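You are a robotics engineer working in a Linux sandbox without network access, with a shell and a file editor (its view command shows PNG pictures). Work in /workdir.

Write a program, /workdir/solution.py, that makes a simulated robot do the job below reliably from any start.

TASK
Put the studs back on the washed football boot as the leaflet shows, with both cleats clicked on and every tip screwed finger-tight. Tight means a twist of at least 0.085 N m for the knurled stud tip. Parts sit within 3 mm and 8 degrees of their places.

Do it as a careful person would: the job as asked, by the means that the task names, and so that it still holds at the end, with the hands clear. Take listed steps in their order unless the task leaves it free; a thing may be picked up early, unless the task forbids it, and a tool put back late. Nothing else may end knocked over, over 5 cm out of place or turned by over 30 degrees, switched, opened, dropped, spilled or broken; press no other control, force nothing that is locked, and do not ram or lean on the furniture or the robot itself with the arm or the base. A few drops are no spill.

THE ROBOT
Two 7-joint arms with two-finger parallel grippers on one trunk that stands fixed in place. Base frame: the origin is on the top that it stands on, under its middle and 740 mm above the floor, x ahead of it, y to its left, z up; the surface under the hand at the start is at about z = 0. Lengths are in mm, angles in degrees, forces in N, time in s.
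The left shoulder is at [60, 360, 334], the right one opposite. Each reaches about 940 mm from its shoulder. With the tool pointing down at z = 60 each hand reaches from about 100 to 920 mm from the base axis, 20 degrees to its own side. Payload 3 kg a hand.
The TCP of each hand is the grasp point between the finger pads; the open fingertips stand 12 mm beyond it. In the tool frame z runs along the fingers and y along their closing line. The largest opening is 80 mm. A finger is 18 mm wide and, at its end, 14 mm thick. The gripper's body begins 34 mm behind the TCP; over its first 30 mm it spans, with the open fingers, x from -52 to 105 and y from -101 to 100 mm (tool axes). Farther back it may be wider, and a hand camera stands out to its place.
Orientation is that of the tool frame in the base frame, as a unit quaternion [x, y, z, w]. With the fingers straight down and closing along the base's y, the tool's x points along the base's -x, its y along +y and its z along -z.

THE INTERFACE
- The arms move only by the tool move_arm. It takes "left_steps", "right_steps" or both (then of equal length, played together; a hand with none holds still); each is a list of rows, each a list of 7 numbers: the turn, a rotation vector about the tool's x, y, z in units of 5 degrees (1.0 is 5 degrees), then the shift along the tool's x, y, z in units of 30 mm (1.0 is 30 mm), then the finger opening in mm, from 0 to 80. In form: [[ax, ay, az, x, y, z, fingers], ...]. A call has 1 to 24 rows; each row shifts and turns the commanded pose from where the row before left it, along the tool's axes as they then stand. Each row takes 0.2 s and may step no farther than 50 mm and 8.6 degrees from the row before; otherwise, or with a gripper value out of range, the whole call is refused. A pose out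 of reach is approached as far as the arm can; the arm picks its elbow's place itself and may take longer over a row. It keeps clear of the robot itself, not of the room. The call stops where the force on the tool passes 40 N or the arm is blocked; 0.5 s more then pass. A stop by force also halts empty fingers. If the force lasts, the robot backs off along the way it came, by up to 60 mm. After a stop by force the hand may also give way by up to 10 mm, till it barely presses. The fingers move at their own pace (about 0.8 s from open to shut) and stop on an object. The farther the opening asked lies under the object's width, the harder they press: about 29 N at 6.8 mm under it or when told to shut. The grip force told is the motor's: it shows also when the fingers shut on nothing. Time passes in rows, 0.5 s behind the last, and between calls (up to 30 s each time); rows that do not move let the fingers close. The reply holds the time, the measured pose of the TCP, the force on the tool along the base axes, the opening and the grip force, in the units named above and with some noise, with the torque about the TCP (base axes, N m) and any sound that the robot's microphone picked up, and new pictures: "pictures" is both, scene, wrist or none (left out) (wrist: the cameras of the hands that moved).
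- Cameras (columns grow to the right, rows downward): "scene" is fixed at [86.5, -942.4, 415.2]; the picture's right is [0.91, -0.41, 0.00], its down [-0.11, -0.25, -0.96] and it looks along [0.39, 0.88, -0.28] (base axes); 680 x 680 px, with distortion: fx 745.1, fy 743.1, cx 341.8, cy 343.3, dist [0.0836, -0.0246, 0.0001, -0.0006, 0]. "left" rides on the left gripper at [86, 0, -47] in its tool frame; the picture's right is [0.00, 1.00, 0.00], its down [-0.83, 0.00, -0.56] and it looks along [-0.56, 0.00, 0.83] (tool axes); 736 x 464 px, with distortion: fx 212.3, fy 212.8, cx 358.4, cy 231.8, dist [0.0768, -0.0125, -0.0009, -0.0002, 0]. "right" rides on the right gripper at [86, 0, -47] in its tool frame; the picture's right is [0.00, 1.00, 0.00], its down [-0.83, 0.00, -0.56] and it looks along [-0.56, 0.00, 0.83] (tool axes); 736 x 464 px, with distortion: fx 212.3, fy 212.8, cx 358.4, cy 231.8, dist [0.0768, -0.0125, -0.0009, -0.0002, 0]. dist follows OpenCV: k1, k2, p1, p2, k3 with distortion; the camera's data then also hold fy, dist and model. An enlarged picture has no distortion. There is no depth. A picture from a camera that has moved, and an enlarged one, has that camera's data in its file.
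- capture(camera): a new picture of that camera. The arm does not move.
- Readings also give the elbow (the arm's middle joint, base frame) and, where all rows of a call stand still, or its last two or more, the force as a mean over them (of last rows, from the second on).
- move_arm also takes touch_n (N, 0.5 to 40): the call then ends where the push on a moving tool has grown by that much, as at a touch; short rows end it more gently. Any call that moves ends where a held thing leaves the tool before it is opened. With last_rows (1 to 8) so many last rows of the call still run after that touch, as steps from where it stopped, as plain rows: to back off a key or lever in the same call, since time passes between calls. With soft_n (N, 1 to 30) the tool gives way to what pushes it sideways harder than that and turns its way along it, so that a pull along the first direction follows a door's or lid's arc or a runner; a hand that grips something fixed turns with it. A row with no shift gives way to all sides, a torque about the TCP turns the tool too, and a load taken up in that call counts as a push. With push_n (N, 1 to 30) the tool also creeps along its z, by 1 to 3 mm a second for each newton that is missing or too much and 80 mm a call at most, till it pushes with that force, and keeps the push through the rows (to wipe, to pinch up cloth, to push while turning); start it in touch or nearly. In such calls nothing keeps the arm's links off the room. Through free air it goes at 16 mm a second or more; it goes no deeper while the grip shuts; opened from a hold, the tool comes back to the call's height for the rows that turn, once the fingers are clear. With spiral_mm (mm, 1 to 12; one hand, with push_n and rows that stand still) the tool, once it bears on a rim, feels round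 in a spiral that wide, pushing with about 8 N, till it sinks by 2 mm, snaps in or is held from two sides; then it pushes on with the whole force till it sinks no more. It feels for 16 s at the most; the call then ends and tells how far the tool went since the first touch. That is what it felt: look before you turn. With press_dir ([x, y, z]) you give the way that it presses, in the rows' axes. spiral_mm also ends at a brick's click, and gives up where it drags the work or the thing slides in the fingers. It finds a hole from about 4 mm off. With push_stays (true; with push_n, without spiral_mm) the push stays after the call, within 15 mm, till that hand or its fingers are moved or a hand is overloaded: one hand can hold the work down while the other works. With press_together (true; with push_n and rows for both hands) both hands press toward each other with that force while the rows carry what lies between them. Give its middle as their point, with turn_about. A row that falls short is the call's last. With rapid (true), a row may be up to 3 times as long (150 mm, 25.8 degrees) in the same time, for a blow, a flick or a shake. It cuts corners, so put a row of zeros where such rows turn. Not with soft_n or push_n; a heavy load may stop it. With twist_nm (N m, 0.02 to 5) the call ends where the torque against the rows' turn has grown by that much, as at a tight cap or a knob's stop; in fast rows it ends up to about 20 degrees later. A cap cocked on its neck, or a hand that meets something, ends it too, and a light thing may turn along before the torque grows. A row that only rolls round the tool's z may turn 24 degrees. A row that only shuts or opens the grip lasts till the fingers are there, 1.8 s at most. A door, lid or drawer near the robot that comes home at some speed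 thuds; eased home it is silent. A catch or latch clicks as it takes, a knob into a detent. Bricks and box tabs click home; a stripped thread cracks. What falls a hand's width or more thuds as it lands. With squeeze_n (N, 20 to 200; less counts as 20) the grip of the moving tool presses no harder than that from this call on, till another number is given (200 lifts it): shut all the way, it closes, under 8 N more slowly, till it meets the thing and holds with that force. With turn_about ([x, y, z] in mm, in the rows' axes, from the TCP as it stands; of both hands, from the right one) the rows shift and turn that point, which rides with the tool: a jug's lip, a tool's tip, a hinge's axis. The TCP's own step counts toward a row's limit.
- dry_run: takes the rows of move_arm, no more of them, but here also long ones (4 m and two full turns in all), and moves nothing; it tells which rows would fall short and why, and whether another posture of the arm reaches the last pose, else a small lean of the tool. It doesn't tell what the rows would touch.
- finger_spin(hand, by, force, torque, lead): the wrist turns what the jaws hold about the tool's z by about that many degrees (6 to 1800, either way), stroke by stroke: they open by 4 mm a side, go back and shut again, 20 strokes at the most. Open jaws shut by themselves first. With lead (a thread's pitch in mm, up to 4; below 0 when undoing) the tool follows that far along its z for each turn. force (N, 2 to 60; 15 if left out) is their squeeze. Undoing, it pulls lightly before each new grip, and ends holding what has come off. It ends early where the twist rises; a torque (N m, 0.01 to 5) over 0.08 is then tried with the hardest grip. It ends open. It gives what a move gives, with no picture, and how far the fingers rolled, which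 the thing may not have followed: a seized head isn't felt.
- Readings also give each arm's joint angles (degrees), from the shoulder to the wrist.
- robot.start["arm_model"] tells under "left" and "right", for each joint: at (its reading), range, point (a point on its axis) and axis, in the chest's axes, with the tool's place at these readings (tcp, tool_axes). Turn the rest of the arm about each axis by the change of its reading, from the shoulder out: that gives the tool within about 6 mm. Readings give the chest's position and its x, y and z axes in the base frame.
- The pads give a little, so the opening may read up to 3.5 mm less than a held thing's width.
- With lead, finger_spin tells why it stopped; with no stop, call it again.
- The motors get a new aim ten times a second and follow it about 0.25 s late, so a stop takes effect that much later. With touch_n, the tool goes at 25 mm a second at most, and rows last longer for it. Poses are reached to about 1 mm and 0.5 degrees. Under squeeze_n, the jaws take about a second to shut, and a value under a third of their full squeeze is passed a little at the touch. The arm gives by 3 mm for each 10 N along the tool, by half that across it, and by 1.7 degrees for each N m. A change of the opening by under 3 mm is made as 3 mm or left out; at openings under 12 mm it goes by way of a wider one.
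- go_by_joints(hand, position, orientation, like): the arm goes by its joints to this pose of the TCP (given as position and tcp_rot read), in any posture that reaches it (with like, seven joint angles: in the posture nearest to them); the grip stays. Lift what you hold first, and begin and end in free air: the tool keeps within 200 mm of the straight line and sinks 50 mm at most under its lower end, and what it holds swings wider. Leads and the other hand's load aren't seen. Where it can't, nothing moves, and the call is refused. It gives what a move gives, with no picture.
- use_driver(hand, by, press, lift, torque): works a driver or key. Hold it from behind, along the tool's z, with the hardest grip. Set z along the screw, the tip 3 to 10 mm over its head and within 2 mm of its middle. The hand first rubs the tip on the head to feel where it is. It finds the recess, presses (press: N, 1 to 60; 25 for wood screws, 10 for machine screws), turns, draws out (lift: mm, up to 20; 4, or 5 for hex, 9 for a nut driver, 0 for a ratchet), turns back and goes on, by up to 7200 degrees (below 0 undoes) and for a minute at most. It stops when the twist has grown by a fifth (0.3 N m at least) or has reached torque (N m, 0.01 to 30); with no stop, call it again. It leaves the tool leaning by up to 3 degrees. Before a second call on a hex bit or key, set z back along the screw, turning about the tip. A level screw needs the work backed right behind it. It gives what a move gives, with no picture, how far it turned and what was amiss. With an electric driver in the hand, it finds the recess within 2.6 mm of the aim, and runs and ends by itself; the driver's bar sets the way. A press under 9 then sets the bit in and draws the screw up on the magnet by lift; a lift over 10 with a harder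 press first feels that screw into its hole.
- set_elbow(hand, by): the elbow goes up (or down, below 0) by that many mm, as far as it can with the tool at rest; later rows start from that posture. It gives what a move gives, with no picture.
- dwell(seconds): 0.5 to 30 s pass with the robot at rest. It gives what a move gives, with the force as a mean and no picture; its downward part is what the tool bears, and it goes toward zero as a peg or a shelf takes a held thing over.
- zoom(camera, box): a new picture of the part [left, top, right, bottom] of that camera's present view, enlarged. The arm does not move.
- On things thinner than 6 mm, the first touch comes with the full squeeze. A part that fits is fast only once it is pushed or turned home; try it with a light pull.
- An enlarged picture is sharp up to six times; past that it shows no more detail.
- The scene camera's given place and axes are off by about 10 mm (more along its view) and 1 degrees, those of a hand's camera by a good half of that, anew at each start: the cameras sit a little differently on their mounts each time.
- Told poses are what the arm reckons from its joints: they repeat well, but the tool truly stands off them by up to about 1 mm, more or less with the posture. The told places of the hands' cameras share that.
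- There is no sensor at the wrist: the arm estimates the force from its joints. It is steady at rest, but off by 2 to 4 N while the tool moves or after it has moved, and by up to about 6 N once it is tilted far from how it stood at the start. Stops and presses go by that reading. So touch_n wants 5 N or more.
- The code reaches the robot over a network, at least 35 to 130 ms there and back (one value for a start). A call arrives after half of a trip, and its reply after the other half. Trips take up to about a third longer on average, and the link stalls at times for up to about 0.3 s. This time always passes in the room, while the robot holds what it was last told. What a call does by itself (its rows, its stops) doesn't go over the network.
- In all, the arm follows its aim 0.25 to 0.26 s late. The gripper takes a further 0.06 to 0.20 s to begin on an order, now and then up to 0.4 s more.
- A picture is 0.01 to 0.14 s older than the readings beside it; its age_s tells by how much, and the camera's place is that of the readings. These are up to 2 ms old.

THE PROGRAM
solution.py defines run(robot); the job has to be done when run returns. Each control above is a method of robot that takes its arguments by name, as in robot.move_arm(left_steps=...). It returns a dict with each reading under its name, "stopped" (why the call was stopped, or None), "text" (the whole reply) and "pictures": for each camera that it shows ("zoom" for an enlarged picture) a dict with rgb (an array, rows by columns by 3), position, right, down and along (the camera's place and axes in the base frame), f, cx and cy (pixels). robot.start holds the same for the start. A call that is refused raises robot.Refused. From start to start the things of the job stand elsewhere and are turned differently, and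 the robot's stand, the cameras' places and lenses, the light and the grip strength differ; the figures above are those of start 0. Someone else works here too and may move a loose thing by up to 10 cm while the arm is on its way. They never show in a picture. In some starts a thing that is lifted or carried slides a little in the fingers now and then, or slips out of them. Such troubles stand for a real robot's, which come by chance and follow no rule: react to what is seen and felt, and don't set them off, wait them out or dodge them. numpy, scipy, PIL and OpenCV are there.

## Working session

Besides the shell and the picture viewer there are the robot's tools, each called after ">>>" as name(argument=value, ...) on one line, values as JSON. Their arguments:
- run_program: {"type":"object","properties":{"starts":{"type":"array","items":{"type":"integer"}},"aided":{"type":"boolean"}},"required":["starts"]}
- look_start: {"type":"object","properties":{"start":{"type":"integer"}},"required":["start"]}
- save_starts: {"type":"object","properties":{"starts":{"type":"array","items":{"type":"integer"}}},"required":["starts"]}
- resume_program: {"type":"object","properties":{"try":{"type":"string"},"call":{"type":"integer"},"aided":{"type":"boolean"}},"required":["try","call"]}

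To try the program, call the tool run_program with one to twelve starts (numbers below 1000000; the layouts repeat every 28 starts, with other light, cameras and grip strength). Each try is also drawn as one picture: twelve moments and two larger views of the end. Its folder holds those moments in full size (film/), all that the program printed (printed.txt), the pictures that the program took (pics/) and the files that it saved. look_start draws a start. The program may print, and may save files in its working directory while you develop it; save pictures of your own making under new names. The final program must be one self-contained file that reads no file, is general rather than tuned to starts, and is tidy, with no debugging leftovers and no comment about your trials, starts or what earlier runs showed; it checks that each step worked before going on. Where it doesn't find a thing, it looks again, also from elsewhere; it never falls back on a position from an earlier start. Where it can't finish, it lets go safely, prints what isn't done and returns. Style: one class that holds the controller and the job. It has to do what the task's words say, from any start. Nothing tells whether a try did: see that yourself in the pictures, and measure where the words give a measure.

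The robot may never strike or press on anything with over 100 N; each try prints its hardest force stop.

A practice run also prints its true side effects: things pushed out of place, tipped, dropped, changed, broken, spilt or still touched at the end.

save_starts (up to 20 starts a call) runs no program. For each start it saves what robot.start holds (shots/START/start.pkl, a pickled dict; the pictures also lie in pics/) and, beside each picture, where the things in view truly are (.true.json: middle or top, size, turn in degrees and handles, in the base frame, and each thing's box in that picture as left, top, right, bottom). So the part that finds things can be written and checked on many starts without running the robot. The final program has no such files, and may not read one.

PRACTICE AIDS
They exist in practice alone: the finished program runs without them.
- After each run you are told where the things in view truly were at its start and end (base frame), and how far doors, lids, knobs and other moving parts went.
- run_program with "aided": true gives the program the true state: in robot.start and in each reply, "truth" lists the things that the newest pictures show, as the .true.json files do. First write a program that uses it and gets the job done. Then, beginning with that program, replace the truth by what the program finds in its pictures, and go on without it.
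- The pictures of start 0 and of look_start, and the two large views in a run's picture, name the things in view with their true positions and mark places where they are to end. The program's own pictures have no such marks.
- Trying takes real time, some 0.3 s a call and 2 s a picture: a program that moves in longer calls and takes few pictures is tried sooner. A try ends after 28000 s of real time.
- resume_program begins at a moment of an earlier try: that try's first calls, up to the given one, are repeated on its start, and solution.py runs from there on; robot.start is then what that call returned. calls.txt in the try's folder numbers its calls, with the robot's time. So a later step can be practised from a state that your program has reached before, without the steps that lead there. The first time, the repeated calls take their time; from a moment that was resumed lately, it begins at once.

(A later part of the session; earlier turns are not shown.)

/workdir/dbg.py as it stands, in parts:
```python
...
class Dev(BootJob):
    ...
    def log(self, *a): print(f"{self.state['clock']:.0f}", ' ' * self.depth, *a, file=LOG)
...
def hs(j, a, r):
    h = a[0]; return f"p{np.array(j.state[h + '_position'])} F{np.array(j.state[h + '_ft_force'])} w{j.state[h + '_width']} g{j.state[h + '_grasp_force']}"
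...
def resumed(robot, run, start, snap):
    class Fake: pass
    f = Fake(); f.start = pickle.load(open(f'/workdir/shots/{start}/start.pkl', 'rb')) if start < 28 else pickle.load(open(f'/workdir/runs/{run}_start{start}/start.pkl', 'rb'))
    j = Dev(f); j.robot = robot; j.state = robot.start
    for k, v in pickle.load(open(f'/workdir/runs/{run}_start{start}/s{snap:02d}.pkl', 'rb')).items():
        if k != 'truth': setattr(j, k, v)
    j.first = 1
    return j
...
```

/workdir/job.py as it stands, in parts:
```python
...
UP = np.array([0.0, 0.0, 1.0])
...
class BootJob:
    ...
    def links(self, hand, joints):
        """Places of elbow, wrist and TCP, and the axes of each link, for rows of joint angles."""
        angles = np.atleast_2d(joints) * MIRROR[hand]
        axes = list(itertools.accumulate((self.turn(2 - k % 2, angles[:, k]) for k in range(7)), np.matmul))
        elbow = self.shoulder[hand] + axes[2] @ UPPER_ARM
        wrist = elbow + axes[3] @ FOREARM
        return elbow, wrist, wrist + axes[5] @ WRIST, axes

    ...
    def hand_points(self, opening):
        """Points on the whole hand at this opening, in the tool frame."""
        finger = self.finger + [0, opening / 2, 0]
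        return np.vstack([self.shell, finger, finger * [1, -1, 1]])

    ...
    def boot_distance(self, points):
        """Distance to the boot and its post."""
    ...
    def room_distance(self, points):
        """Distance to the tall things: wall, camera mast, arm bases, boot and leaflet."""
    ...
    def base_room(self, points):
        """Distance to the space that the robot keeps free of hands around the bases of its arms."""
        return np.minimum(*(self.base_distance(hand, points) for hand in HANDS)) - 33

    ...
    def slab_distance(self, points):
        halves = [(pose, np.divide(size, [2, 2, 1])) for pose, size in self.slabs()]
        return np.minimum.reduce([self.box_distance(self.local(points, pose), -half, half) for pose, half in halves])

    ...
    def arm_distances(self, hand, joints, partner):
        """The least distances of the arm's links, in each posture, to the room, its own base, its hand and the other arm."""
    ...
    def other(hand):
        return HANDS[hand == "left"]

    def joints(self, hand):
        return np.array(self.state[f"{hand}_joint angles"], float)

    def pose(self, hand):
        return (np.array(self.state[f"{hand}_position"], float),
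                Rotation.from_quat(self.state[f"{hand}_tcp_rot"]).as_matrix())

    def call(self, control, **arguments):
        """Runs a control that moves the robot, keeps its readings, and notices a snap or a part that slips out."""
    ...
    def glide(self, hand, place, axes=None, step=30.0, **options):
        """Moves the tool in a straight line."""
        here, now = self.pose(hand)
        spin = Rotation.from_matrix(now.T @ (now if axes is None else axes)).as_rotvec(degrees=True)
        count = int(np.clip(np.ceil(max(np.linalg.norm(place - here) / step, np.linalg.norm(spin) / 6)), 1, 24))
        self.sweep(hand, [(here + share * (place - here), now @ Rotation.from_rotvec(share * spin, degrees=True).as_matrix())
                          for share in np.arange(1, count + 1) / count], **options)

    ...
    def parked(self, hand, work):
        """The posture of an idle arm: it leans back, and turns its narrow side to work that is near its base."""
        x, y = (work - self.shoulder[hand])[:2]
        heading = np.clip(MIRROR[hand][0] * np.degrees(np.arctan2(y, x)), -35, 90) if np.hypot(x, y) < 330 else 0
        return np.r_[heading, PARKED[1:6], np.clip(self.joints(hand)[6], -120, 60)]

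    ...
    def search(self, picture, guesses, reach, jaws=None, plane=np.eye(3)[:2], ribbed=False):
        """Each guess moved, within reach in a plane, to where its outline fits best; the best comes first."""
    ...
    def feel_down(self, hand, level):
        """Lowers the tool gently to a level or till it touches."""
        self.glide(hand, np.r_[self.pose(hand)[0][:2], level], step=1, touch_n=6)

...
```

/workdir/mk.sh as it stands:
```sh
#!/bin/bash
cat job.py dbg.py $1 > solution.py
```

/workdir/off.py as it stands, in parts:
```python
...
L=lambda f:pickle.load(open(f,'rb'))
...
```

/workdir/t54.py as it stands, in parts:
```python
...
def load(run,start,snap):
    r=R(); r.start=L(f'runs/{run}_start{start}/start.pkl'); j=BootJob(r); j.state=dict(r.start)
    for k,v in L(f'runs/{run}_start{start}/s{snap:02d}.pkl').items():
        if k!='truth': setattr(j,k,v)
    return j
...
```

```bash
cd /workdir && ls runs/043_start100 | head -8; head -3 runs/043_start100/calls.txt | cut -c1-300; awk '{print}' runs/043_start100/calls.txt | grep -n -E " 13(5[4-9]|6[0-9]|7[0-9])(\.[0-9])? " | cut -c1-200 | head -30
```

```text
calls.txt
film
film.png
k001_examine.pkl
k002_examine.pkl
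k003_examine.pkl
k004_examine.pkl
k005_examine.pkl
1 2.1 s go_by_joints
2 3.7 s go_by_joints
3 7.1 s go_by_joints
784:784 1354.5 s move_arm
785:785 1354.5 s zoom
786:786 1362.7 s go_by_joints
787:787 1365.8 s go_by_joints
788:788 1367.2 s go_by_joints
789:789 1369.2 s go_by_joints
790:790 1370.0 s move_arm
791:791 1371.0 s move_arm
792:792 1374.0 s move_arm
793:793 1375.2 s move_arm
794:794 1376.1 s move_arm
795:795 1377.4 s move_arm
796:796 1379.7 s move_arm
```

```bash
cd /workdir && sed -n 168,195p runs/043_start100/log.txt | cut -c1-260; echo; sed -n 158,200p runs/043_start102/log.txt | cut -c1-230
```

```text
1323   screw_in left [ 28.   -5.  146.4] -> None p[318.2  46.  163.4] F[ 1.9 -2.5 -0.3] w21.8 g0.1 
1328   excess left tip [ 28.   -5.  146.4] -> 0.2  
1329  next_step  -> None DONE boot[289.6  49.8   0.4] cpu12
1329   plan_fetch 2 <r [328  47   0  -6   9] c3.9 (tip [ 397.1 -186.1    8. ]  2.00)> 
1345   examine right -> (tip [ 397.5 -186.1    8. ]  2.00) k54 w21.1  
1352     descend [-0.2 -0.3 -0.4] 
1354    check_grip right -> (tip [-4.3  0.3  8.3] [-0.73, -0.0, 0.68] 0.51) k55 w12.5  
1374    ! move_arm [] stopped in row 11 (right hand): the force on the tool passed its limit at 83 N (the readings are from after th
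1377   put_aside right left right -> None <r [] c4.0 (tip [ 160.  -150.2    6.8] [0.77, -0.64, 0.0] 2.00)> cpu5
1377   plan_fetch 2 <l [-40  50   0  -2   9] c3.2 (tip [ 160.  -150.2    6.8] [0.77, -0.64, 0.0] 2.00)> 
1398   examine left -> (tip [ 157.9 -147.9    6.8] [0.76, -0.65, 0.0] 2.00) k56 w21.1  
1404     descend [ 0.3 -0.1 -0.1] 
1408    check_grip left -> (tip [-2.8  0.  10.7] [-0.65, -0.0, -0.76] 0.61) k57 w12.9  
1425   put_aside left left right -> None <l [] c3.6 (tip [ 359.1 -264.    26. ]  2.00)> 
1425   plan_fetch 2 <l [132   0   0   0   0] c0.3 (tip [ 359.1 -264.    26. ]  2.00)> 
1431   examine left -> (tip [ 360.1 -263.3   26. ]  2.00) k58 w20.7  
1437     descend [ 0.1 -0.2 -0.1] 
1450     check_grip left -> (tip [ 1.4  0.  10.8]  0.66) k59 w12.9  
1450      bare [259.8   0.9 146.5] -> False  
1450     sight_seat left [-29.  -50.  146.4] -> [259.8   0.9 146.5] k60 w12.9  
1456       descend [-0.6  0.1 -4. ] 
1458    offer left [-29.  -50.  146.4] -> None p[260.8   1.  165.9] F[ 0.9  1.  -0.7] w12.9 g35.6 sunk0.6 held[ 0.6  0.  10.8] 
1519    ! finger_spin [] None 400.0 3 58.7 -161.1
1543    ! finger_spin [] the twist at the wrist rose to the torque asked for 111.0 3 -161.1 -53.8
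1543   screw_in left [-29.  -50.  146.4] -> None p[261.    1.4 163.5] F[ 0.5 -1.9 -1.4] w20.7 g0.1 
1548   excess left tip [-29.  -50.  146.4] -> -0.2  
1550  next_step  -> None DONE boot[288.4  50.5   0.4] cpu20
1550   plan_fetch 1 <r [88 -8  0  6  9] c1.4 (tip [ 345.5 -111.8    8. ]  2.00)> 

1439   offer right [ 29.  -50.  146.4] -> None p[ 320.8 -101.6  155.8] F[ 0.1 -2.2  0.8] w16.8 g37.9 sunk4.7 held[ 1.  -0.6  9.2] 
1439   wriggle right [ 29.  -50.  146.4] 2.8 -> None p[ 320.8 -101.6  155.8] F[ 0.1 -2.2  0.8] w16.8 g37.9 sunk4.7 held[ 1.  -0.6  9.2] 
1446   excess right white [ 29.  -50.  146.4] -> -0.4  
1448  next_step  -> None DONE boot[288.9 -52.3   1.5] cpu33
1448   plan_fetch 4 <r [0 0 0 0 0] c0.0 (tip [ 413.4 -302.     8. ]  2.00)> 
1456   examine right -> (tip [ 413.9 -301.8    8. ]  2.00) k50 w21.0  
1462     descend [-0.1 -0.7  0.1] 
1473     check_grip right -> (tip [-0.7  0.7 10.8]  0.66) k51 w12.3  
1473      bare [261.5 -57.8 146.7] -> False  
1473     sight_seat right [-28.   -5.  146.4] -> [261.5 -57.8 146.7] k52 w12.3  
1478       descend [-0.1 -0.2 -2.8] 
1480    offer right [-28.   -5.  146.4] -> None p[260.9 -57.1 167.5] F[ 0.3 -0.4 -2.1] w12.9 g38.2 sunk-0.9 held[ 0.   0.7 10.8] 
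1487    ! move_arm ['heard: thud'] None
1489   screw_in RAISED Trouble('the tip does not stand in its bush') p[261.2 -57.2 166.9] F[ 1.6  2.  -2. ] w0.0 g29.8
1489  next_step RAISED Trouble('the tip does not stand in its bush') 
1506    excess left tip [-28.   -5.  146.4] -> -3.0  
1520     examine left -> None k53 w0.0  
1520    survey [261.6 -56.4 146.6] -> None {'peg board': '[197.4 197.1  59. ]', 'block': '[ 223.6 -248.1  112.4]'} t[ 352 -198]2.0 t[ 352 -109]2.0 t[402 -96]2.0 w[323 -82]2.0 
1520   make_good left tip [-28.   -5.  146.4] -> False  
1520   plan_fetch 3 <r [156   0   0   0   0] c4.9 (tip [401.8 -96.2   8. ]  2.00)> 
1537   examine right -> (tip [402.1 -96.2   8. ]  2.00) k54 w21.0  
1543     descend [ 0.4 -0.4 -0.4] 
1556     check_grip right -> (tip [-1.7 -0.3 11.2]  0.63) k55 w12.6  
1556      bare [262.3 -54.1 146.7] -> False  
1556     sight_seat right [-28.   -5.  146.4] -> [262.3 -54.1 146.7] k56 w12.6  
1562       descend [ 0.3  0.1 -3.1] 
1563    offer right [-28.   -5.  146.4] -> None p[262.7 -53.6 166.4] F[ 0.5 -1.   0.8] w12.6 g38.2 sunk0.5 held[-0.6 -0.3 11.1] 
1624    ! finger_spin [] None 400.0 3 -181.9 28.2
1649    ! finger_spin [] the twist at the wrist rose to the torque asked for 129.0 4 28.2 -68.7
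1649   screw_in right [-28.   -5.  146.4] -> None p[263.2 -52.8 164.9] F[ 1.  -0.6 -2.5] w21.3 g0.0 
1654   excess right tip [-28.   -5.  146.4] -> 0.0  
1655  next_step  -> None DONE boot[290.1 -48.4   1.5] cpu8
1655   plan_fetch 2 <r [144  -8   0  -6   9] c1.4 (tip [ 351.6 -197.7    8. ]  2.00)> 
1668   examine right -> (tip [ 351.8 -198.2    8. ]  2.00) k57 w21.0  
1673     descend [0.8 0.7 0. ] 
1677    check_grip right -> (tip [-6.   0.6 10.6] [-0.14, -0.0, -0.99] 0.49) k58 w12.6  
1693   put_aside right right left -> None <r [] c0.3 (tip [480.   71.6   8. ]  2.00)> 
1693   plan_fetch 2 <l [144   0   0   0   0] c0.6 (tip [480.   71.6   8. ]  2.00)> 
1709   examine left -> (tip [479.3  74.    8. ]  2.00) k59 w21.0  
1715     descend [0.3 0.7 0.5] 
1730     check_grip left -> (tip [ 0.2  0.6 10.3]  0.66) k60 w12.3  
1730      bare [319.6 -53.1 146.6] -> False  
1730     sight_seat left [ 28.   -5.  146.4] -> [319.6 -53.1 146.6] k61 w12.3  
```

```bash
cd /workdir && cat exp41.py | head -40; grep -n "" runs/043_start107/calls.txt | grep -E " 10(0[5-9]|1[0-2])\.[0-9] s" ; grep -E " 2(1[0-4])\.[0-9] s" runs/043_start98/calls.txt;  grep -E " 32[4-9]\.[0-9] s" runs/043_start102/calls.txt; grep -E " (39[7-9]|4[012][0-9])\.[0-9] s" runs/043_start100/calls.txt; cat runs/043_start100/printed.txt | head
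```

```text
def run(robot):
    j = resumed(robot, '040', 53, 0); h = 'left'
    j.opening[h] = 0.0
    seat = PEGS[0]
    def say(t): print(t, hs(j, [h], 0), j.snapped)
    say('start')
    j.fingers(h, 20)
    print('excess', j.excess(h, 'cleat', seat)); say('touch')
    for f in (10, 14, 18, 22, 26, 30):
        if not j.snapped:
            j.press(h, f); say(f)
    for k in range(3):
        if not j.snapped:
            j.call('move_arm', left_steps=[[0, 0, 0, 0, 0, 0.6 / 30, 0]] + [[0] * 7] * 3); say('row')
    j.ease(h)
    print('excess', j.excess(h, 'cleat', seat)); say('touch')
592:592 1005.6 s go_by_joints
593:593 1006.3 s move_arm
594:594 1007.3 s move_arm
595:595 1009.7 s move_arm
596:596 1010.7 s move_arm
597:597 1011.5 s move_arm
598:598 1012.4 s move_arm
127 210.7 s move_arm
128 210.7 s zoom
129 212.6 s move_arm
130 214.2 s move_arm
179 324.4 s go_by_joints
180 325.4 s move_arm
181 325.4 s zoom
182 327.5 s move_arm
183 328.7 s move_arm
234 397.2 s move_arm
235 398.2 s move_arm
236 398.2 s zoom
237 401.4 s go_by_joints
238 403.0 s go_by_joints
239 406.4 s go_by_joints
240 408.9 s go_by_joints
241 411.1 s go_by_joints
242 416.5 s move_arm
243 421.1 s move_arm
244 421.2 s zoom
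245 425.0 s go_by_joints
246 427.7 s go_by_joints
247 429.8 s go_by_joints
Trying again: the left arm was held up on its way
All studs are on the boot.
clock 1720.1 done 14
```

```bash
cd /workdir && cat > exp43.py <<'E'

def run(robot):
    j = resumed(robot, '043', 100, 0); h = 'right'
    j.opening[h] = 0.0
    def say(t): print(t, hs(j, [h], 0), j.state['stopped'] and j.state['stopped'][:90])
    say('start'); print(j.joints(h), j.joints('left'), Rotation.from_matrix(j.pose(h)[1]).as_euler('ZYX', degrees=True))
    robot.capture(camera='scene'); robot.capture(camera='right')
    z = j.pose(h)[0][2]
    j.feel_down(h, z - 10.3); say('feel'); print(j.state['text'][:700])
    robot.capture(camera='scene'); robot.capture(camera='right')
    j.glide(h, np.r_[j.pose(h)[0][:2], z]); say('up')
    for k in range(12):
        j.call('move_arm', right_steps=[[0, 0, 0, *(j.pose(h)[1].T @ -UP / 30), 0]] + [[0] * 7] * 2); say(k)
        if j.state['stopped'] or j.state[h + '_ft_force'][2] > 15: break
E
./mk.sh exp43.py
```

```text
(no output)
```

>>> resume_program(try="043_start100", call=791)

```text
start 100: the program ran to its end; ended at 1388 s after 17 calls; force stops 1, the hardest at 40 N; side effects: boot tip2 is still touched; picture: runs/044_start100/film.png
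truly, at the start (base frame, mm): orange stud collar middle [419.0, 330.0, 21.0], turned -98.0 degrees; orange stud collar middle [412.0, 280.0, 21.0], turned -98.0 degrees; white stud collar middle [405.0, 231.0, 20.0], turned -98.0 degrees; white stud collar middle [398.0, 181.0, 20.0], turned -98.0 degrees; white stud collar middle [468.0, 323.0, 20.0], turned -98.0 degrees; white stud collar middle [461.0, 273.0, 20.0], turned -98.0 degrees; blue cleat middle [216.0, 110.0, 7.0], turned 79.0 degrees; blue cleat middle [219.0, 156.0, 7.0], turned 37.0 degrees; knurled stud tip middle [346.0, -112.0, 8.0], turned -158.0 degrees; knurled stud tip middle [237.0, -245.0, 8.0], turned -72.0 degrees; knurled stud tip middle [398.0, -186.0, 8.0], turned -5.0 degrees; knurled stud tip middle [379.0, -264.0, 8.0], turned -90.0 degrees; knurled stud tip middle [237.0, -277.0, 8.0], turned 1.0 degrees; knurled stud tip middle [396.0, -155.0, 8.0], turned 36.0 degrees; boot leaflet middle [624.0, -182.0, 133.0], turned -86.0 degrees; football boot middle [290.0, 50.0, 96.0], turned -90.0 degrees
truly, at the end (base frame, mm): orange stud collar middle [272.0, 141.0, 149.0], turned 71.0 degrees; orange stud collar middle [313.0, 141.0, 149.0], turned 80.0 degrees; white stud collar middle [264.0, 45.0, 147.0], turned -127.0 degrees; white stud collar middle [319.0, 45.0, 147.0], turned 57.0 degrees; white stud collar middle [262.0, 0.0, 147.0], turned -117.0 degrees; white stud collar middle [320.0, 0.0, 146.0], turned 30.0 degrees; blue cleat middle [287.0, -40.0, 150.0], turned -135.0 degrees; blue cleat middle [291.0, 22.0, 150.0], turned 180.0 degrees; knurled stud tip middle [346.0, -112.0, 8.0], turned -158.0 degrees; knurled stud tip middle [313.0, 141.0, 156.0], turned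 129.0 degrees; knurled stud tip middle [161.0, -150.0, 9.0], turned 22.0 degrees; knurled stud tip middle [319.0, 44.0, 153.0], turned -133.0 degrees; knurled stud tip middle [271.0, 141.0, 156.0], turned -178.0 degrees; knurled stud tip middle [263.0, 45.0, 153.0], turned 149.0 degrees; drilled block middle [320.0, -200.0, 9.0], turned -90.0 degrees; football boot middle [291.0, 49.0, 96.0], turned -91.0 degrees
start p[ 154.3 -145.8   22.6] F[ 1.6 -2.  -2.8] w12.5 g35.3 None
[  42.1   13.    27.1  166.4  -71.4   34.2 -180. ] [  0.7 -40.1   0.1  65.1  -0.9  89.9 -50.1] [ 139.8   28.  -180. ]
feel p[ 154.3 -145.7   15. ] F[ 0.6 -1.8 -1.3] w12.5 g35.4 stopped in row 11 (right hand): the force on the tool changed by as much as was asked; the
clock: 1374.0
left_position: [232.2, 359.9, 1004.3]
left_tcp_rot: [0.359, 0.762, 0.23, 0.486]
left_ft_force: [3.4, 1.4, -2.7]
left_moment: [-0.27, -0.14, 0.09]
left_width: 0.0
left_grasp_force: 26.9
left_joint angles: [0.7, -40.1, 0.1, 65.1, -0.9, 89.9, -50.1]
left_elbow: [-80.1, 362.1, 629.0]
right_position: [154.3, -145.7, 15.0]
right_tcp_rot: [0.333, 0.911, -0.084, 0.227]
right_ft_force: [0.6, -1.8, -1.3]
right_moment: [-0.01, 0.18, 0.02]
right_width: 12.5
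right_grasp_force: 35.4
right_joint angles: [42.4, 15.3, 26.2, 165.4, -74.0, 34.7, -177.8]
right_elbow: [149.9, -228.9, 619.2]
right joints allow a turn about the tool's z of: [300.0, -30.0]
chest position: [-0.3, -0.2, 334.0]
chest axe
up p[ 154.1 -145.6   22.4] F[ 0.5 -0.6 -1.7] w12.5 g34.9 None
0 p[ 154.2 -145.7   21.2] F[ 0.9 -1.2 -1.5] w12.5 g35.3 None
1 p[ 154.3 -145.7   20.1] F[ 1.1 -1.4 -1.5] w12.5 g34.5 None
2 p[ 154.3 -145.4   19.3] F[ 0.3 -0.9 -1.9] w12.5 g35.1 None
3 p[ 154.3 -145.7   18.1] F[ 0.3 -1.6 -1.6] w12.5 g35.1 None
4 p[ 154.3 -145.6   17.1] F[ 0.5 -1.9 -1.4] w12.5 g35.1 None
5 p[ 154.3 -145.7   16. ] F[-0.1 -2.  -1.6] w12.5 g35.3 None
6 p[ 154.6 -145.7   15. ] F[-0.3 -1.7 -2.1] w12.5 g35.2 None
7 p[ 154.3 -145.5   14.8] F[-0.1 -1.8  1.8] w12.5 g35.1 None
8 p[ 154.3 -145.5   14.8] F[ 0.9 -3.1  6.9] w12.5 g34.8 None
9 p[ 154.3 -145.5   14.8] F[ 1.  -3.9 11.2] w12.5 g35.1 None
10 p[ 154.3 -145.5   14.8] F[ 1.2 -4.6 15.6] w12.5 g35.2 None
```

```bash
cd /workdir; cat runs/044_start100/log.txt | cut -c1-200; cat t54.py | head -20; cat > t66.py <<'E'
from t54 import *
DB=L('db.pkl')
for run,start,h,q,op in (('043',98,'right',[2.7,15.4,2.6,168.,76.9,48.,-5.1],21),('043',102,'left',[87.2,34.,-6.9,120.4,-23.9,35.2,-144.9],21),('043',107,'left',[51.9,65.4,33.9,70.4,-13.4,68.6,-119.1],21)):
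    j=load(run,start,0); q=np.array(q)
    print(start,j.boot,j.boards,DB[start%28]['boards'])
    _,_,tcp,axes=j.links(h,q); P=j.hand_points(op); pts=P@axes[6][0].T+tcp[0]
    print(' tcp',tcp[0])
    for name,d in (('boot',j.boot_distance(pts)),('room',j.room_distance(pts)),('base',j.base_room(pts)),('slab',j.slab_distance(pts)),('z',pts[:,2])):
        k=d.argmin(); print('  ',name,d[k].round(1),'tool',P[k],'at',pts[k])
    print('  arm',j.arm_distances(h,q,j.parked(j.other(h),tcp[0])).ravel())
E
python3 t66.py
```

```text
from off import *
def load(run,start,snap):
    r=R(); r.start=L(f'runs/{run}_start{start}/start.pkl'); j=BootJob(r); j.state=dict(r.start)
    for k,v in L(f'runs/{run}_start{start}/s{snap:02d}.pkl').items():
        if k!='truth': setattr(j,k,v)
    return j
def setq(s,h,q):
    q=np.array(q,float); _,_,tcp,axes=s.links(h,q); s.state.update({f'{h}_joint angles':q.copy(),f'{h}_position':tcp[0],f'{h}_tcp_rot':Rotation.from_matrix(axes[6][0]).as_quat()})
if __name__=='__main__':
    j=load('042',81,10)
    p=[p for p in j.loose if abs(p['at'][0]-121)<3][0]
    setq(j,'right',[45.5,-40.1,0.1,65.2,-0.3,89.8,-119.4]); setq(j,'left',j.parked('left',p['at'])); j.opening['right']=20.6
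    t=time.time(); plans=list(j.grips(p,TILTS)); print(time.time()-t,len(plans))
    seen=set()
    for pl in plans:
        key=(pl['hand'],tuple(pl['grip'].round()))
        if key in seen: continue
        seen.add(key); h=pl['hand']
        setq(j,j.other(h),j.parked(j.other(h),p['at'])); setq(j,h,PARKED)
        t=time.time()
98 [ 290.62 -148.53    0.19] {'peg board': array([352.4 , 136.97,  50.48]), 'block': array([ 355.94, -334.73,  100.42])} {'peg board': array([ 352.,  139., -130.]), 'block': array([ 355., -335.,  -80.])}
 tcp [ 240.13 -247.12   27.64]
   boot -1.0 tool [ 80.72  14.   -74.77] at [ 253.47 -246.61  137.75]
   room -1.0 tool [ 80.72  14.   -74.77] at [ 253.47 -246.61  137.75]
   base 3.2 tool [  26. -102.  -76.] at [ 159.64 -323.15   95.45]
   slab 17.4 tool [-20.   47.6 -34. ] at [ 298.63 -265.66   35.12]
   z 12.7 tool [ -9. -25.  12.] at [ 215.86 -253.23   12.69]
  arm [ 33.3   15.97 183.28 464.07]
102 [289.96 -50.08  -0.22] {'peg board': array([197.38, 197.08,  59.04]), 'block': array([ 223.68, -248.03,  112.17])} {'peg board': array([ 196.,  199., -121.]), 'block': array([ 223., -248.,  -67.])}
 tcp [ 179.99 -170.45   26.18]
   boot -1.5 tool [   7.92 -102.    -62.  ] at [ 255.17 -150.38  117.04]
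   room -1.5 tool [   7.92 -102.    -62.  ] at [ 255.17 -150.38  117.04]
   base 5.8 tool [  30.  102. -104.] at [  73.96 -252.13   91.03]
   slab 4.1 tool [ 9. 25.  0.] at [ 161.72 -187.86   17.86]
   z 6.5 tool [ 9. 25. 12.] at [ 165.04 -185.91    6.5 ]
  arm [ 26.17 274.98 427.49  52.25]
107 [240.03 -98.73  -0.11] {'peg board': array([210.31, 219.67,  71.57]), 'block': array([ 270.51, -350.23,   90.  ])} {'peg board': array([ 209.,  220., -108.]), 'block': array([ 270., -350.,  -90.])}
 tcp [ 190.62 -314.29   27.48]
   boot -2.1 tool [ -26. -102.  -76.] at [ 231.77 -225.96  113.27]
   room -2.1 tool [ -26. -102.  -76.] at [ 231.77 -225.96  113.27]
   base -0.1 tool [-53.  17. -45.] at [ 156.63 -324.19   89.68]
   slab 12.7 tool [ 95.01  14.   -49.45] at [ 286.61 -363.73   30.71]
   z 11.3 tool [ 9. 25. 12.] at [ 185.34 -337.97   11.31]
  arm [ 14.83 421.3  413.87  38.2 ]
```

```bash
cd /workdir && cat > t67.py <<'E'
import glob,re,numpy as np
rows=[]
for f in sorted(glob.glob('runs/04[023]_start*/log.txt')):
    Ls=open(f).read().split('\n')
    for i,l in enumerate(Ls):
        if re.match(r'\d+ +offer ',l) and 'RAISED' not in l:
            nxt=[]
            for m in Ls[i+1:]:
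                nxt.append(m)
                if 'next_step' in m: break
            t='\n'.join(nxt)
            if 'screw_in' in t:
                sunk=float(re.search(r'sunk(-?[\d.]+)',l).group(1)); held=re.search(r'held(\[.*?\])',l).group(1)
                cg=[x for x in Ls[max(i-6,0):i] if 'check_grip' in x][-1]
                spin=sum(float(x) for x in re.findall(r'finger_spin.*? (\d+\.0) \d',t))
                rows.append((sunk,f[5:-8],l.split()[0],held,re.search(r'\(.*\)',cg).group(0),'RAISED' in t,'thud' in t,spin,Ls[i-1].split('descend')[-1]))
print(len(rows)); s=np.array([r[0] for r in rows]); print(np.histogram(s,np.arange(-3,3.1,.5)))
for r in sorted(rows):
    if r[0]<-0.3 or r[5] or r[6]: print(*r)
E
python3 t67.py; grep -n thud runs/04[23]_start*/log.txt | cut -c1-120; sed -n 196,219p runs/043_start107/log.txt | cut -c1-200
```

```text
172
(array([ 0,  3,  2,  5,  5, 21, 71, 47, 14,  2,  2,  0]), array([-3. , -2.5, -2. , -1.5, -1. , -0.5,  0. ,  0.5,  1. ,  1.5,  2. ,
        2.5,  3. ]))
-2.5 043_start93 1170 [-0.1  0.2 10.4] (tip [ 0.4  0.2 10.4]  0.60) True False 0  [-0.2  0.6 -3.7] 
-2.1 042_start58 463 [ 0.3 -0.9 10.9] (tip [ 0.7 -0.9 11. ]  0.65) False False 572.0  [ 0.2 -0.3 -3.7] 
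-2.1 043_start93 524 [-0.1  0.1 11. ] (tip [-0.1  0.1 11.1]  0.61) False False 540.0  [-0.  -0.8 -2.8] 
-1.8 042_start69 554 [ 0.6 -0.3 10.7] (tip [ 0.9 -0.3 11.2]  0.57) False False 510.0  [-0.2  0.4 -2. ] 
-1.7 042_start59 1093 [ 1.2 -0.7 10.5] (tip [ 2.3 -0.7 10.6]  0.66) False False 522.0  [ 0.2 -0.1 -3.6] 
-1.5 043_start93 1405 [ 1.1 -0.4 10.8] (tip [ 2.4 -0.4 11. ]  0.57) False False 520.0  [ 0.3  0.1 -3.6] 
-1.4 043_start93 660 [-0.6 -0.2 11.5] (tip [-0.4 -0.2 11.5]  0.55) False False 534.0  [ 0.4  0.4 -3.1] 
-1.3 042_start65 434 [ 0.5  0.5 10.4] (tip [ 0.7  0.5 10.8]  0.67) False False 555.0  [-0.   0.4 -2.1] 
-1.2 043_start107 1294 [ 0.1 -0.  10.3] (tip [-0.1 -0.  10.2]  0.62) False True 737.0  [-0.2 -0.5 -2.5] 
-1.1 043_start93 1029 [ 0.5 -0.3 10.6] (tip [ 1.2 -0.3 10.9]  0.54) False False 529.0  [-0.   0.2 -3.1] 
-1.0 040_start74 335 [ 0.6  0.3 11. ] (tip [ 0.7  0.3 11.3]  0.61) False False 520.0  [-0.2 -0.8 -3.2] 
-0.9 043_start102 1480 [ 0.   0.7 10.8] (tip [-0.7  0.7 10.8]  0.66) True True 0  [-0.1 -0.2 -2.8] 
-0.8 042_start59 1528 [ 0.  -0.7 11. ] (tip [-0.1 -0.7 11.1]  0.68) False False 530.0  [-0.2 -0.2 -3. ] 
-0.8 042_start63 1918 [-0.2 -0.4 11.1] (tip [-0.  -0.4 11.4]  0.60) True True 0  [-0.3 -0.1 -3.5] 
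-0.7 042_start60 1084 [-0.5  0.  10.1] (tip [-1.2  0.  10.1]  0.59) False False 562.0  [-0.4 -0.1 -3.4] 
-0.4 042_start60 495 [-0.   0.6 10.8] (tip [ 0.5  0.6 10.9]  0.61) False False 540.0  [ 0.7  0.2 -3.3] 
-0.4 042_start60 623 [ 0.2  1.1 11.6] (tip [ 0.8  1.1 11.7]  0.51) False False 511.0  [-0.3  1.  -2.9] 
-0.4 043_start103 748 [-0.1 -0.2 11.1] (tip [-1.  -0.2 11. ]  0.63) False False 678.0  [-0.6 -0.2 -3. ] 
-0.4 043_start105 1163 [-0.4  0.2 11.1] (tip [-0.5  0.2 11.1]  0.59) False False 536.0  [ 0.8 -0.4 -2.7] 
runs/042_start63/log.txt:209:1925    ! move_arm ['heard: thud'] None
runs/043_start102/log.txt:170:1487    ! move_arm ['heard: thud'] None
runs/043_start107/log.txt:175:1390    ! finger_spin ['heard: thud'] the twist at the wrist rose to the torque asked for 
1565  next_step  -> None DONE boot[ 239.6 -100.3   -0.1] cpu13
1565   plan_fetch 2 <r [200  -8   0  -6   9] c0.8 (tip [ 351.2 -113.4    8. ]  2.00)> 
1582   examine right -> (tip [ 351.3 -112.6    8. ]  2.00) k61 w21.1  
1588     descend [-0.1  0.2 -0.2] 
1591    check_grip right -> (tip [-4.7 -0.2 10.7] [-0.14, 0.0, -0.99] 0.56) k62 w12.6  
1602   put_aside right left -> None <r [] c0.0 (tip [440.   19.7   8. ]  2.00)> 
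1602   plan_fetch 2 <l [144   0   0   0   0] c0.3 (tip [440.   19.7   8. ]  2.00)> 
1618   examine left -> (tip [439.9  19.4   8. ]  2.00) k63 w21.1  
1624     descend [ 0.1 -0.5 -0.4] 
1642     check_grip left -> (tip [-0.4  0.1 11.4]  0.72) k64 w12.6  
1642      bare [ 210.5 -152.5  146.6] -> False  
1642     sight_seat left [-29.  -50.  146.4] -> [ 210.5 -152.5  146.6] k65 w12.6  
1647       descend [ 0.5  0.9 -3.4] 
1649    offer left [-29.  -50.  146.4] -> None p[ 210.1 -152.   166.4] F[0.2 0.3 0.2] w12.6 g40.9 sunk0.8 held[-0.2  0.1 11.5] 
1707    ! finger_spin [] None 400.0 3 76.9 -132.7
1732    ! finger_spin [] the twist at the wrist rose to the torque asked for 89.0 3 -132.7 -24.0
1732   screw_in left [-29.  -50.  146.4] -> None p[ 210.9 -151.5  163.8] F[ 0.7  0.7 -0.5] w21.8 g0.0 
1738   excess left tip [-29.  -50.  146.4] -> 0.1  
1738  next_step  -> None DONE boot[ 239.1 -101.9   -0.1] cpu11
1738   plan_fetch 1 <r [184 -30   0  -6   9] c2.0 (tip [299.4 -19.2   8. ]  2.00)> 
1753   examine right -> (tip [299.2 -18.4   8. ]  2.00) k66 w20.7  
1759     descend [ 0.3  0.4 -0.5] 
1762    check_grip right -> (tip [-5.3 -0.5 11.4] [-0.46, -0.0, -0.89] 0.81) k67 w12.2  
1773   put_aside right left right -> None <r [] c0.2 (tip [440.   18.1   8. ]  2.00)> 
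```

```bash
cd /workdir && sed -n 158,180p runs/043_start107/log.txt | cut -c1-190; echo; grep -n -A12 "^1170" runs/043_start93/log.txt | cut -c1-190 | head -24; grep -E "get_bearings" runs/043_start93/log.txt | cut -c1-200; grep -E " offer " runs/043_start93/log.txt | cut -c1-170
```

```text
1197   wriggle right [ 29.  -50.  146.4] 2.8 -> None p[ 267.6 -152.9  156.5] F[-1.3  0.2  2.8] w16.7 g40.9 sunk4.7 held[-0.2  0.4 10.2] 
1203   excess right white [ 29.  -50.  146.4] -> 0.1  
1205  next_step  -> None DONE boot[ 239.  -102.3   -0.1] cpu8
1205   plan_fetch 4 <r [328  50   0  -6   9] c2.2 (tip [ 173.6 -425.7    8. ]  2.00)> 
1219   examine right -> (tip [ 173.7 -424.2    8. ]  2.00) k51 w21.1  
1225     descend [0.1 0.6 0.3] 
1228    check_grip right -> (tip [-7.5  0.4  9.7] [0.84, 0.0, -0.55] 0.69) k52 w12.6  
1240   put_aside right left right -> None <r [] c1.2 (tip [ 308.6 -414.7   26. ]  2.00)> 
1240   plan_fetch 4 <r [12  0  0  0  0] c3.3 (tip [ 308.6 -414.7   26. ]  2.00)> 
1264   examine right -> (tip [ 306.8 -412.1   26. ]  2.00) k53 w20.7  
1270     descend [-0.3 -0.4  0.6] 
1287     check_grip right -> (tip [-0.1 -0.  10.2]  0.62) k54 w12.2  
1287      bare [ 210.7 -107.2  146.3] -> False  
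1287     sight_seat right [-28.   -5.  146.4] -> [ 210.7 -107.2  146.3] k55 w12.2  
1292       descend [-0.2 -0.5 -2.5] 
1294    offer right [-28.   -5.  146.4] -> None p[ 210.4 -106.7  166.9] F[-1.6  0.2  2.6] w12.6 g40.9 sunk-1.2 held[ 0.1 -0.  10.3] 
1351    ! finger_spin [] None 400.0 3 -135.7 88.2
1390    ! finger_spin ['heard: thud'] the twist at the wrist rose to the torque asked for 337.0 4 88.2 34.8
1390   screw_in right [-28.   -5.  146.4] -> None p[ 211.5 -107.9  163. ] F[-1.6  2.   0.4] w21.8 g0.1 
1395   excess right tip [-28.   -5.  146.4] -> 0.6  
1396  next_step  -> None DONE boot[ 238.7 -102.2   -0.1] cpu18
1396   plan_fetch 3 <l [152  -8   0  -6   9] c1.1 (tip [ 336.3 -176.5    8. ]  2.00)> 
1414   examine left -> (tip [ 336.4 -175.8    8. ]  2.00) k56 w21.1  

155:1170    offer left [ 28.   -5.  146.4] -> None p[320.5  45.1 167.8] F[-0.9  1.  -0.9] w12.4 g38.1 sunk-2.5 held[-0.1  0.2 10.4] 
156:1170   screw_in RAISED Trouble('the tip does not reach its bush') p[320.5  45.1 167.8] F[-0.9  1.  -0.9] w12.4 g38.1
157:1170  next_step RAISED Trouble('the tip does not reach its bush') 
158-1171  leave RAISED Trouble('the tip slipped out of the fingers') p[319.4  45.2 217.7] F[ 1.4  0.3 -2.3] w0.0 g29.8 [ 45.9 -13.8   4.7 152.9   2.   40.5  49.2]
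159-1183  survey [319.4  45.2 217.7] -> None {'peg board': '[398.3 268.3  68.9]', 'block': '[ 321.2 -201.    90. ]'} t[384 -19]2.0 t[212 160]2.0 
160-1200    excess right tip [ 28.   -5.  146.4] -> 3.0  
161-1206      descend [ 0.5 -0.1  0.3] 
162-1227    ! finger_spin [] None 400.0 3 -150.8 68.4
163-1266    ! finger_spin [] None 400.0 4 68.4 -69.3
164-1295    ! finger_spin [] None 400.0 4 -69.3 -29.9
165-1323    ! finger_spin [] the twist at the wrist rose to the torque asked for 211.0 4 -29.9 -30.3
166-1323   make_good right tip [ 28.   -5.  146.4] -> True  
167-1328   excess right tip [ 28.   -5.  146.4] -> -0.2  
168-1329  next_step  -> None DONE boot[291.5  50.    0.1] 
169-1329   plan_fetch 2 <l [168  -8   0  -6   9] c1.4 (tip [383.9 -19.    8. ]  2.00)> 
31  get_bearings left -> None mount[-5.54, 0.69, -1.47, 0.01, -0.03, -0.25] sole[290.7  50.4   0.2  -0.6] leaf[ 401.3 -320.8    2.7] 
60  get_bearings right -> None mount[-1.1, -2.4, -4.21, -0.2, 0.32, -0.02] sole[290.1  49.9   0.1   0.2] leaf[ 401.3 -320.8    2.7] 
296    offer left [  0.  -27.  147.3] -> None p[291.4  23.5 157.8] F[ 0.   2.  -0.3] w12.4 g38.1 sunk2.5 held[-0.1 -0.5  6.5] 
368    offer right [ -3.  -90.  147.3] -> None p[286.9 -39.8 157.8] F[-2.  -0.3 -0.1] w12.2 g38.1 sunk3.6 held[-0.2  0.1  6.9] 
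425   offer right [-21.  91. 150.] -> None p[270.  141.5 158. ] F[-0.4  1.1  4. ] w16.5 g38.1 sunk7.1 held[0.5 0.3 8.8] 
474   offer right [ 21.  91. 150.] -> None p[310.9 140.2 157.7] F[-2.9 -0.5  3.9] w16.5 g37.8 sunk7.6 held[ 0.4 -0.1  9. ] 
524    offer left [-21.  91. 150.] -> None p[270.8 140.6 171.6] F[ 0.5 -0.7  0.5] w12.4 g38.0 sunk-2.1 held[-0.1  0.1 11. ] 
660    offer left [ 21.  91. 150.] -> None p[313.6 141.4 171.4] F[2.  1.5 1.5] w12.4 g37.5 sunk-1.4 held[-0.6 -0.2 11.5] 
792   offer right [-28.   -5.  146.4] -> None p[262.3  45.3 156.8] F[-0.9 -0.2  1. ] w16.7 g37.9 sunk4.2 held[0.5 0.4 9.8] 
837   offer right [ 28.   -5.  146.4] -> None p[318.2  44.3 156.4] F[-2.4  0.8  1.2] w16.8 g37.8 sunk4.5 held[-0.7 -0.7  9.7] 
884   offer left [-29.  -50.  146.4] -> None p[261.9   0.6 156.9] F[2.5 1.1 1.1] w16.7 g38.0 sunk3.5 held[ 0.2 -0.1 10. ] 
974   offer left [ 29.  -50.  146.4] -> None p[320.9  -0.4 160.1] F[1.1 2.2 0.7] w16.7 g37.7 sunk-0.4 held[-0.1 -0.4  9.2] 
1029    offer left [-28.   -5.  146.4] -> None p[264.6  45.  166.6] F[ 0.9  0.5 -0.3] w12.8 g38.2 sunk-1.1 held[ 0.5 -0.3 10.6] 
1170    offer left [ 28.   -5.  146.4] -> None p[320.5  45.1 167.8] F[-0.9  1.  -0.9] w12.4 g38.1 sunk-2.5 held[-0.1  0.2 10.4] 
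1405    offer left [-29.  -50.  146.4] -> None p[262.3   1.1 167.2] F[-0.1  0.7 -0.6] w12.4 g37.7 sunk-1.5 held[ 1.1 -0.4 10.8] 
1588    offer left [ 29.  -50.  146.4] -> None p[322.3   0.1 165.7] F[-0.2  1.1  0.9] w12.2 g37.9 sunk-0.2 held[ 0.9  0.1 10.6] 
```

```bash
cd /workdir && sed -n 236,275p runs/043_start102/log.txt | cut -c1-210; echo ==== 91; grep -B6 -A9 "missed" runs/043_start91/log.txt | cut -c1-200 | head -24; echo === 109; head -4 runs/043_start109/log.txt | cut -c1-200; head -40 runs/043_start109/calls.txt | awk '{printf "%s:%s ",$2,substr($4,1,4)}'; ls runs/043_start109/pics | head -12; cat mont.py | head -20
```

```text
2105   examine left -> None k76 w0.0  
2117   examine right -> None k77 w20.7  
2122   examine right -> None k78 w20.7  
2125   examine right -> None k79 w20.7  
2134   examine right -> (tip [259.   66.1  18.8] [-0.29, -0.65, -0.71] 2.00) k80 w20.7  
2146   examine left -> None k81 w0.0  
2148   examine left -> None k82 w0.0  
2161   examine right -> None k83 w20.7  
2164   examine right -> None k84 w20.7  
2167   examine right -> None k85 w20.7  
2170   examine right -> (tip [324.5  59.6  16.9] [0.6, -0.5, 0.63] 2.00) k86 w20.7  
2170   plan_fetch 2 <r [58 61 -4 -6 10] c6.2 (tip [324.5  59.6  16.9] [0.6, -0.5, 0.63] 2.00)> cpu59
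2207   examine right -> None k87 w26.6  
2223    examine right -> (tip [330.6  58.6  18.8] [-0.71, 0.02, -0.71] 2.00) k88 w26.6  
2223   survey [324.5  59.6  16.9] -> None {'peg board': '[197.6 196.2  58.5]', 'block': '[211.2 214.9  58.5]'} w[323 -82]2.0 t[259  66]2.0 t[331  59]2.0 
2223   plan_fetch 2 <l [344  61   4  -6  10] c4.7 (tip [330.6  58.6  18.8] [-0.71, 0.02, -0.71] 2.00)> cpu31
2263   examine left -> (tip [329.9  60.1  18. ]  2.00) k89 w22.1  
2265   plan_fetch 2 <l [351  62  -1  -6  10] c3.0 (tip [329.9  60.1  18. ]  2.00)> cpu36
2297   examine left -> (tip [330.1  60.   18. ]  2.00) k90 w22.1  
2304     descend [-0.2 -0.2 -0.1] 
2306   pick RAISED Trouble('the fingers missed the tip') p[336.7  58.9  29.5] F[ 2.  -0.2 -2.8] w21.0 g0.0 [ 24.5  43.1  11.4 112.   18.1  82.9  17.7]
2306  next_step RAISED Trouble('the fingers missed the tip') 
2308   plan_fetch 2 <r [188 -38   0  -5   9] c4.6 (tip [330.1  60.   18. ]  2.00)> cpu34
2349   examine right -> None k91 w20.7  
2370    examine left -> (tip [209.1 -92.4   6.8] [0.06, 1.0, 0.0] 2.00) k92 w21.0  
2370   survey [330.1  60.   18. ] -> None {'peg board': '[197.1 196.   58.6]', 'block': '[211.2 214.9  58.5]'} w[323 -82]2.0 t[259  66]2.0 t[209 -92]2.0 
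2370   plan_fetch 2 <l [  8 -16   0  -6   9] c2.0 (tip [209.1 -92.4   6.8] [0.06, 1.0, 0.0] 2.00)> cpu43
2408   examine left -> (tip [205.2 -93.5   6.9] [-0.23, -0.74, 0.63] 2.00) k93 w28.0  
2410   plan_fetch 2 <l [-122   43  -11   -4    8] c2.1 (tip [205.2 -93.5   6.9] [-0.23, -0.74, 0.63] 2.00)> cpu22
2452   examine left -> (tip [204.7 -93.9   6.9] [-0.2, -0.75, 0.63] 2.00) k94 w23.0  
2458     descend [-0.7 -0.4 -0.4] 
2461    check_grip left -> (tip [ 0.5 -0.1 12.6] [-0.2, -0.0, -0.98] 0.43) k95 w12.6  
2486   put_aside left left right -> None <l [] c0.1 (tip [480.   70.8   8. ]  2.00)> 
2486   plan_fetch 1 <r [183  60  -9  -6   9] c26.7 (tip [259.   66.1  18.8] [-0.29, -0.65, -0.71] 2.00)> cpu26
2530   examine right -> None k96 w25.5  
2550    examine right -> None k97 w25.5  
2550   survey [259.   66.1  18.8] -> None {'peg board': '[196.9 195.9  58.5]', 'block': '[211.2 214.9  58.5]'} t[480  71]2.0 w[323 -82]2.0 cpu6
2550   plan_fetch 1 <l [144   0   0   0   0] c0.6 (tip [480.   70.8   8. ]  2.00)> 
2565   examine left -> (tip [477.9  68.8   8. ]  2.00) k98 w20.4  
2571     descend [-0.5 -0.4 -0.2] 
==== 91
1411   screw_in left [ 28.   -5.  146.4] -> None p[316.8  43.3 164.1] F[-1.5 -0.5  0.4] w21.8 g0.2 
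1416   excess left tip [ 28.   -5.  146.4] -> -0.5  
1417  next_step  -> None DONE boot[291.7  48.2   0.2] cpu14
1417   plan_fetch 2 <l [16 -8  0 -6  9] c1.2 (tip [206.8 -63.8   8. ]  2.00)> 
1432   examine left -> (tip [207.7 -63.5   8. ]  2.00) k57 w21.1  
1438     descend [-0.2 -0.1  0.2] 
1440   pick RAISED Trouble('the fingers missed the tip') p[201.7 -65.6  17.4] F[-1.7 -1.6  1.5] w21.1 g0.0 [100.   27.5 -22.4 144.1  10.8  11.4  86.9]
1440  next_step RAISED Trouble('the fingers missed the tip') 
1442   plan_fetch 2 <r [160  -8   0  -6   9] c1.0 (tip [383.3 -48.    8. ]  2.00)> 
1459   examine right -> (tip [383.5 -48.4   8. ]  2.00) k58 w21.1  
1465     descend [0.7 0.1 0.1] 
1469    check_grip right -> (tip [-6.5 -0.2  9.8] [-0.13, 0.0, -0.99] 0.70) k59 w12.5  
1486   put_aside right left right -> None <r [] c2.7 (tip [160.    8.2   8. ]  2.00)> 
1486   plan_fetch 2 <l [324   0   0   0   0] c3.8 (tip [160.    8.2   8. ]  2.00)> 
1502   examine left -> (tip [160.5   8.5   8. ]  2.00) k60 w21.1  
1508     descend [ 0.5 -0.4 -0.4] 
1515     check_grip left -> (tip [-1.2 -0.2 11.1]  0.64) k61 w12.5  
=== 109
29  get_bearings RAISED Trouble('the left camera does not find the boot and the leaflet') p[ 328.1 -134.   403.4] F[0.2 0.3 0.6] w79.9 g0.1
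58  get_bearings left -> None mount[-3.41, -2.67, -2.09, -0.09, -0.25, -0.26] sole[ 190.7 -148.9    0.     0. ] leaf[ 419.3 -416.7   -3.7] 
97  get_bearings right -> None mount[-3.38, -4.36, 7.7, -0.21, 0.0, 0.26] sole[ 190.7 -148.6   -0.    -0.1] leaf[ 416.4 -413.7   -2.7] 
160   examine right -> (tip [ 299.4 -532.3    8. ]  2.00) k1 w79.9  
2.3:go_b 4.7:go_b 7.8:go_b 8.8:dwel 8.9:capt 12.2:go_b 13.3:dwel 13.3:capt 16.7:go_b 18.3:go_b 19.5:dwel 19.6:capt 23.5:go_b 25.0:go_b 27.6:go_b 28.6:dwel 28.7:capt 31.9:go_b 33.4:go_b 35.3:go_b 36.4:dwel 36.5:capt 37.6:zoom 37.7:zoom 39.4:go_b 41.0:go_b 43.6:go_b 44.7:dwel 44.7:zoom 44.8:zoom 47.3:go_b 48.3:dwel 48.4:zoom 48.5:zoom 50.3:go_b 51.4:dwel 51.4:zoom 51.5:zoom 54.2:go_b 56.5:go_b 000_left.json
000_left.png
000_right.json
000_right.png
000_scene.json
000_scene.png
006_left.json
006_left.png
010_left.json
010_left.png
015_left.json
015_left.png
import sys, cv2, numpy as np
out, cols, w = sys.argv[1], int(sys.argv[2]), int(sys.argv[3])
ims=[]
for f in sys.argv[4:]:
    im=cv2.imread(f); im=cv2.resize(im,(w,int(im.shape[0]*w/im.shape[1])),interpolation=cv2.INTER_AREA)
    cv2.putText(im,f.split('/')[-1][:-4],(4,14),0,0.45,(0,255,255),1); ims.append(im)
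h=max(i.shape[0] for i in ims)
ims=[np.pad(i,((0,h-i.shape[0]),(0,0),(0,0))) for i in ims]
while len(ims)%cols: ims.append(np.zeros_like(ims[0]))
cv2.imwrite(out,np.vstack([np.hstack(ims[i:i+cols]) for i in range(0,len(ims),cols)]))
```

```bash
cd /workdir && P=runs/043_start109/pics; python3 mont.py /tmp/a.png 3 520 $P/006_left.png $P/010_left.png $P/015_left.png $(ls $P/*left.png | sed -n 5,6p) && cat > kv.py <<'E'
import sys,glob,pickle,numpy as np,cv2
# kv.py out run_start k...   montage of kept pictures
ims=[]
for a in sys.argv[2:]:
    r,k=a.split(':'); f=glob.glob(f'runs/{r}/k{int(k):03d}_*.pkl')[0]; p=pickle.load(open(f,'rb'))
    im=np.clip(p['rgb'].astype('f4'),0,255).astype('u1')[...,::-1]; im=cv2.resize(im,(368,231)).copy()
    cv2.putText(im,a[-8:],(4,14),0,0.5,(0,255,255),1); ims.append(im)
while len(ims)%4: ims.append(ims[0]*0)
cv2.imwrite(sys.argv[1],np.vstack([np.hstack(ims[i:i+4]) for i in range(0,len(ims),4)]))
E
python3 kv.py /tmp/b.png 043_start102:{80,86,88,89,90,92,93,94} 043_start91:57 043_start102:{14,17} 043_start98:10
```

```text
(no output)
```

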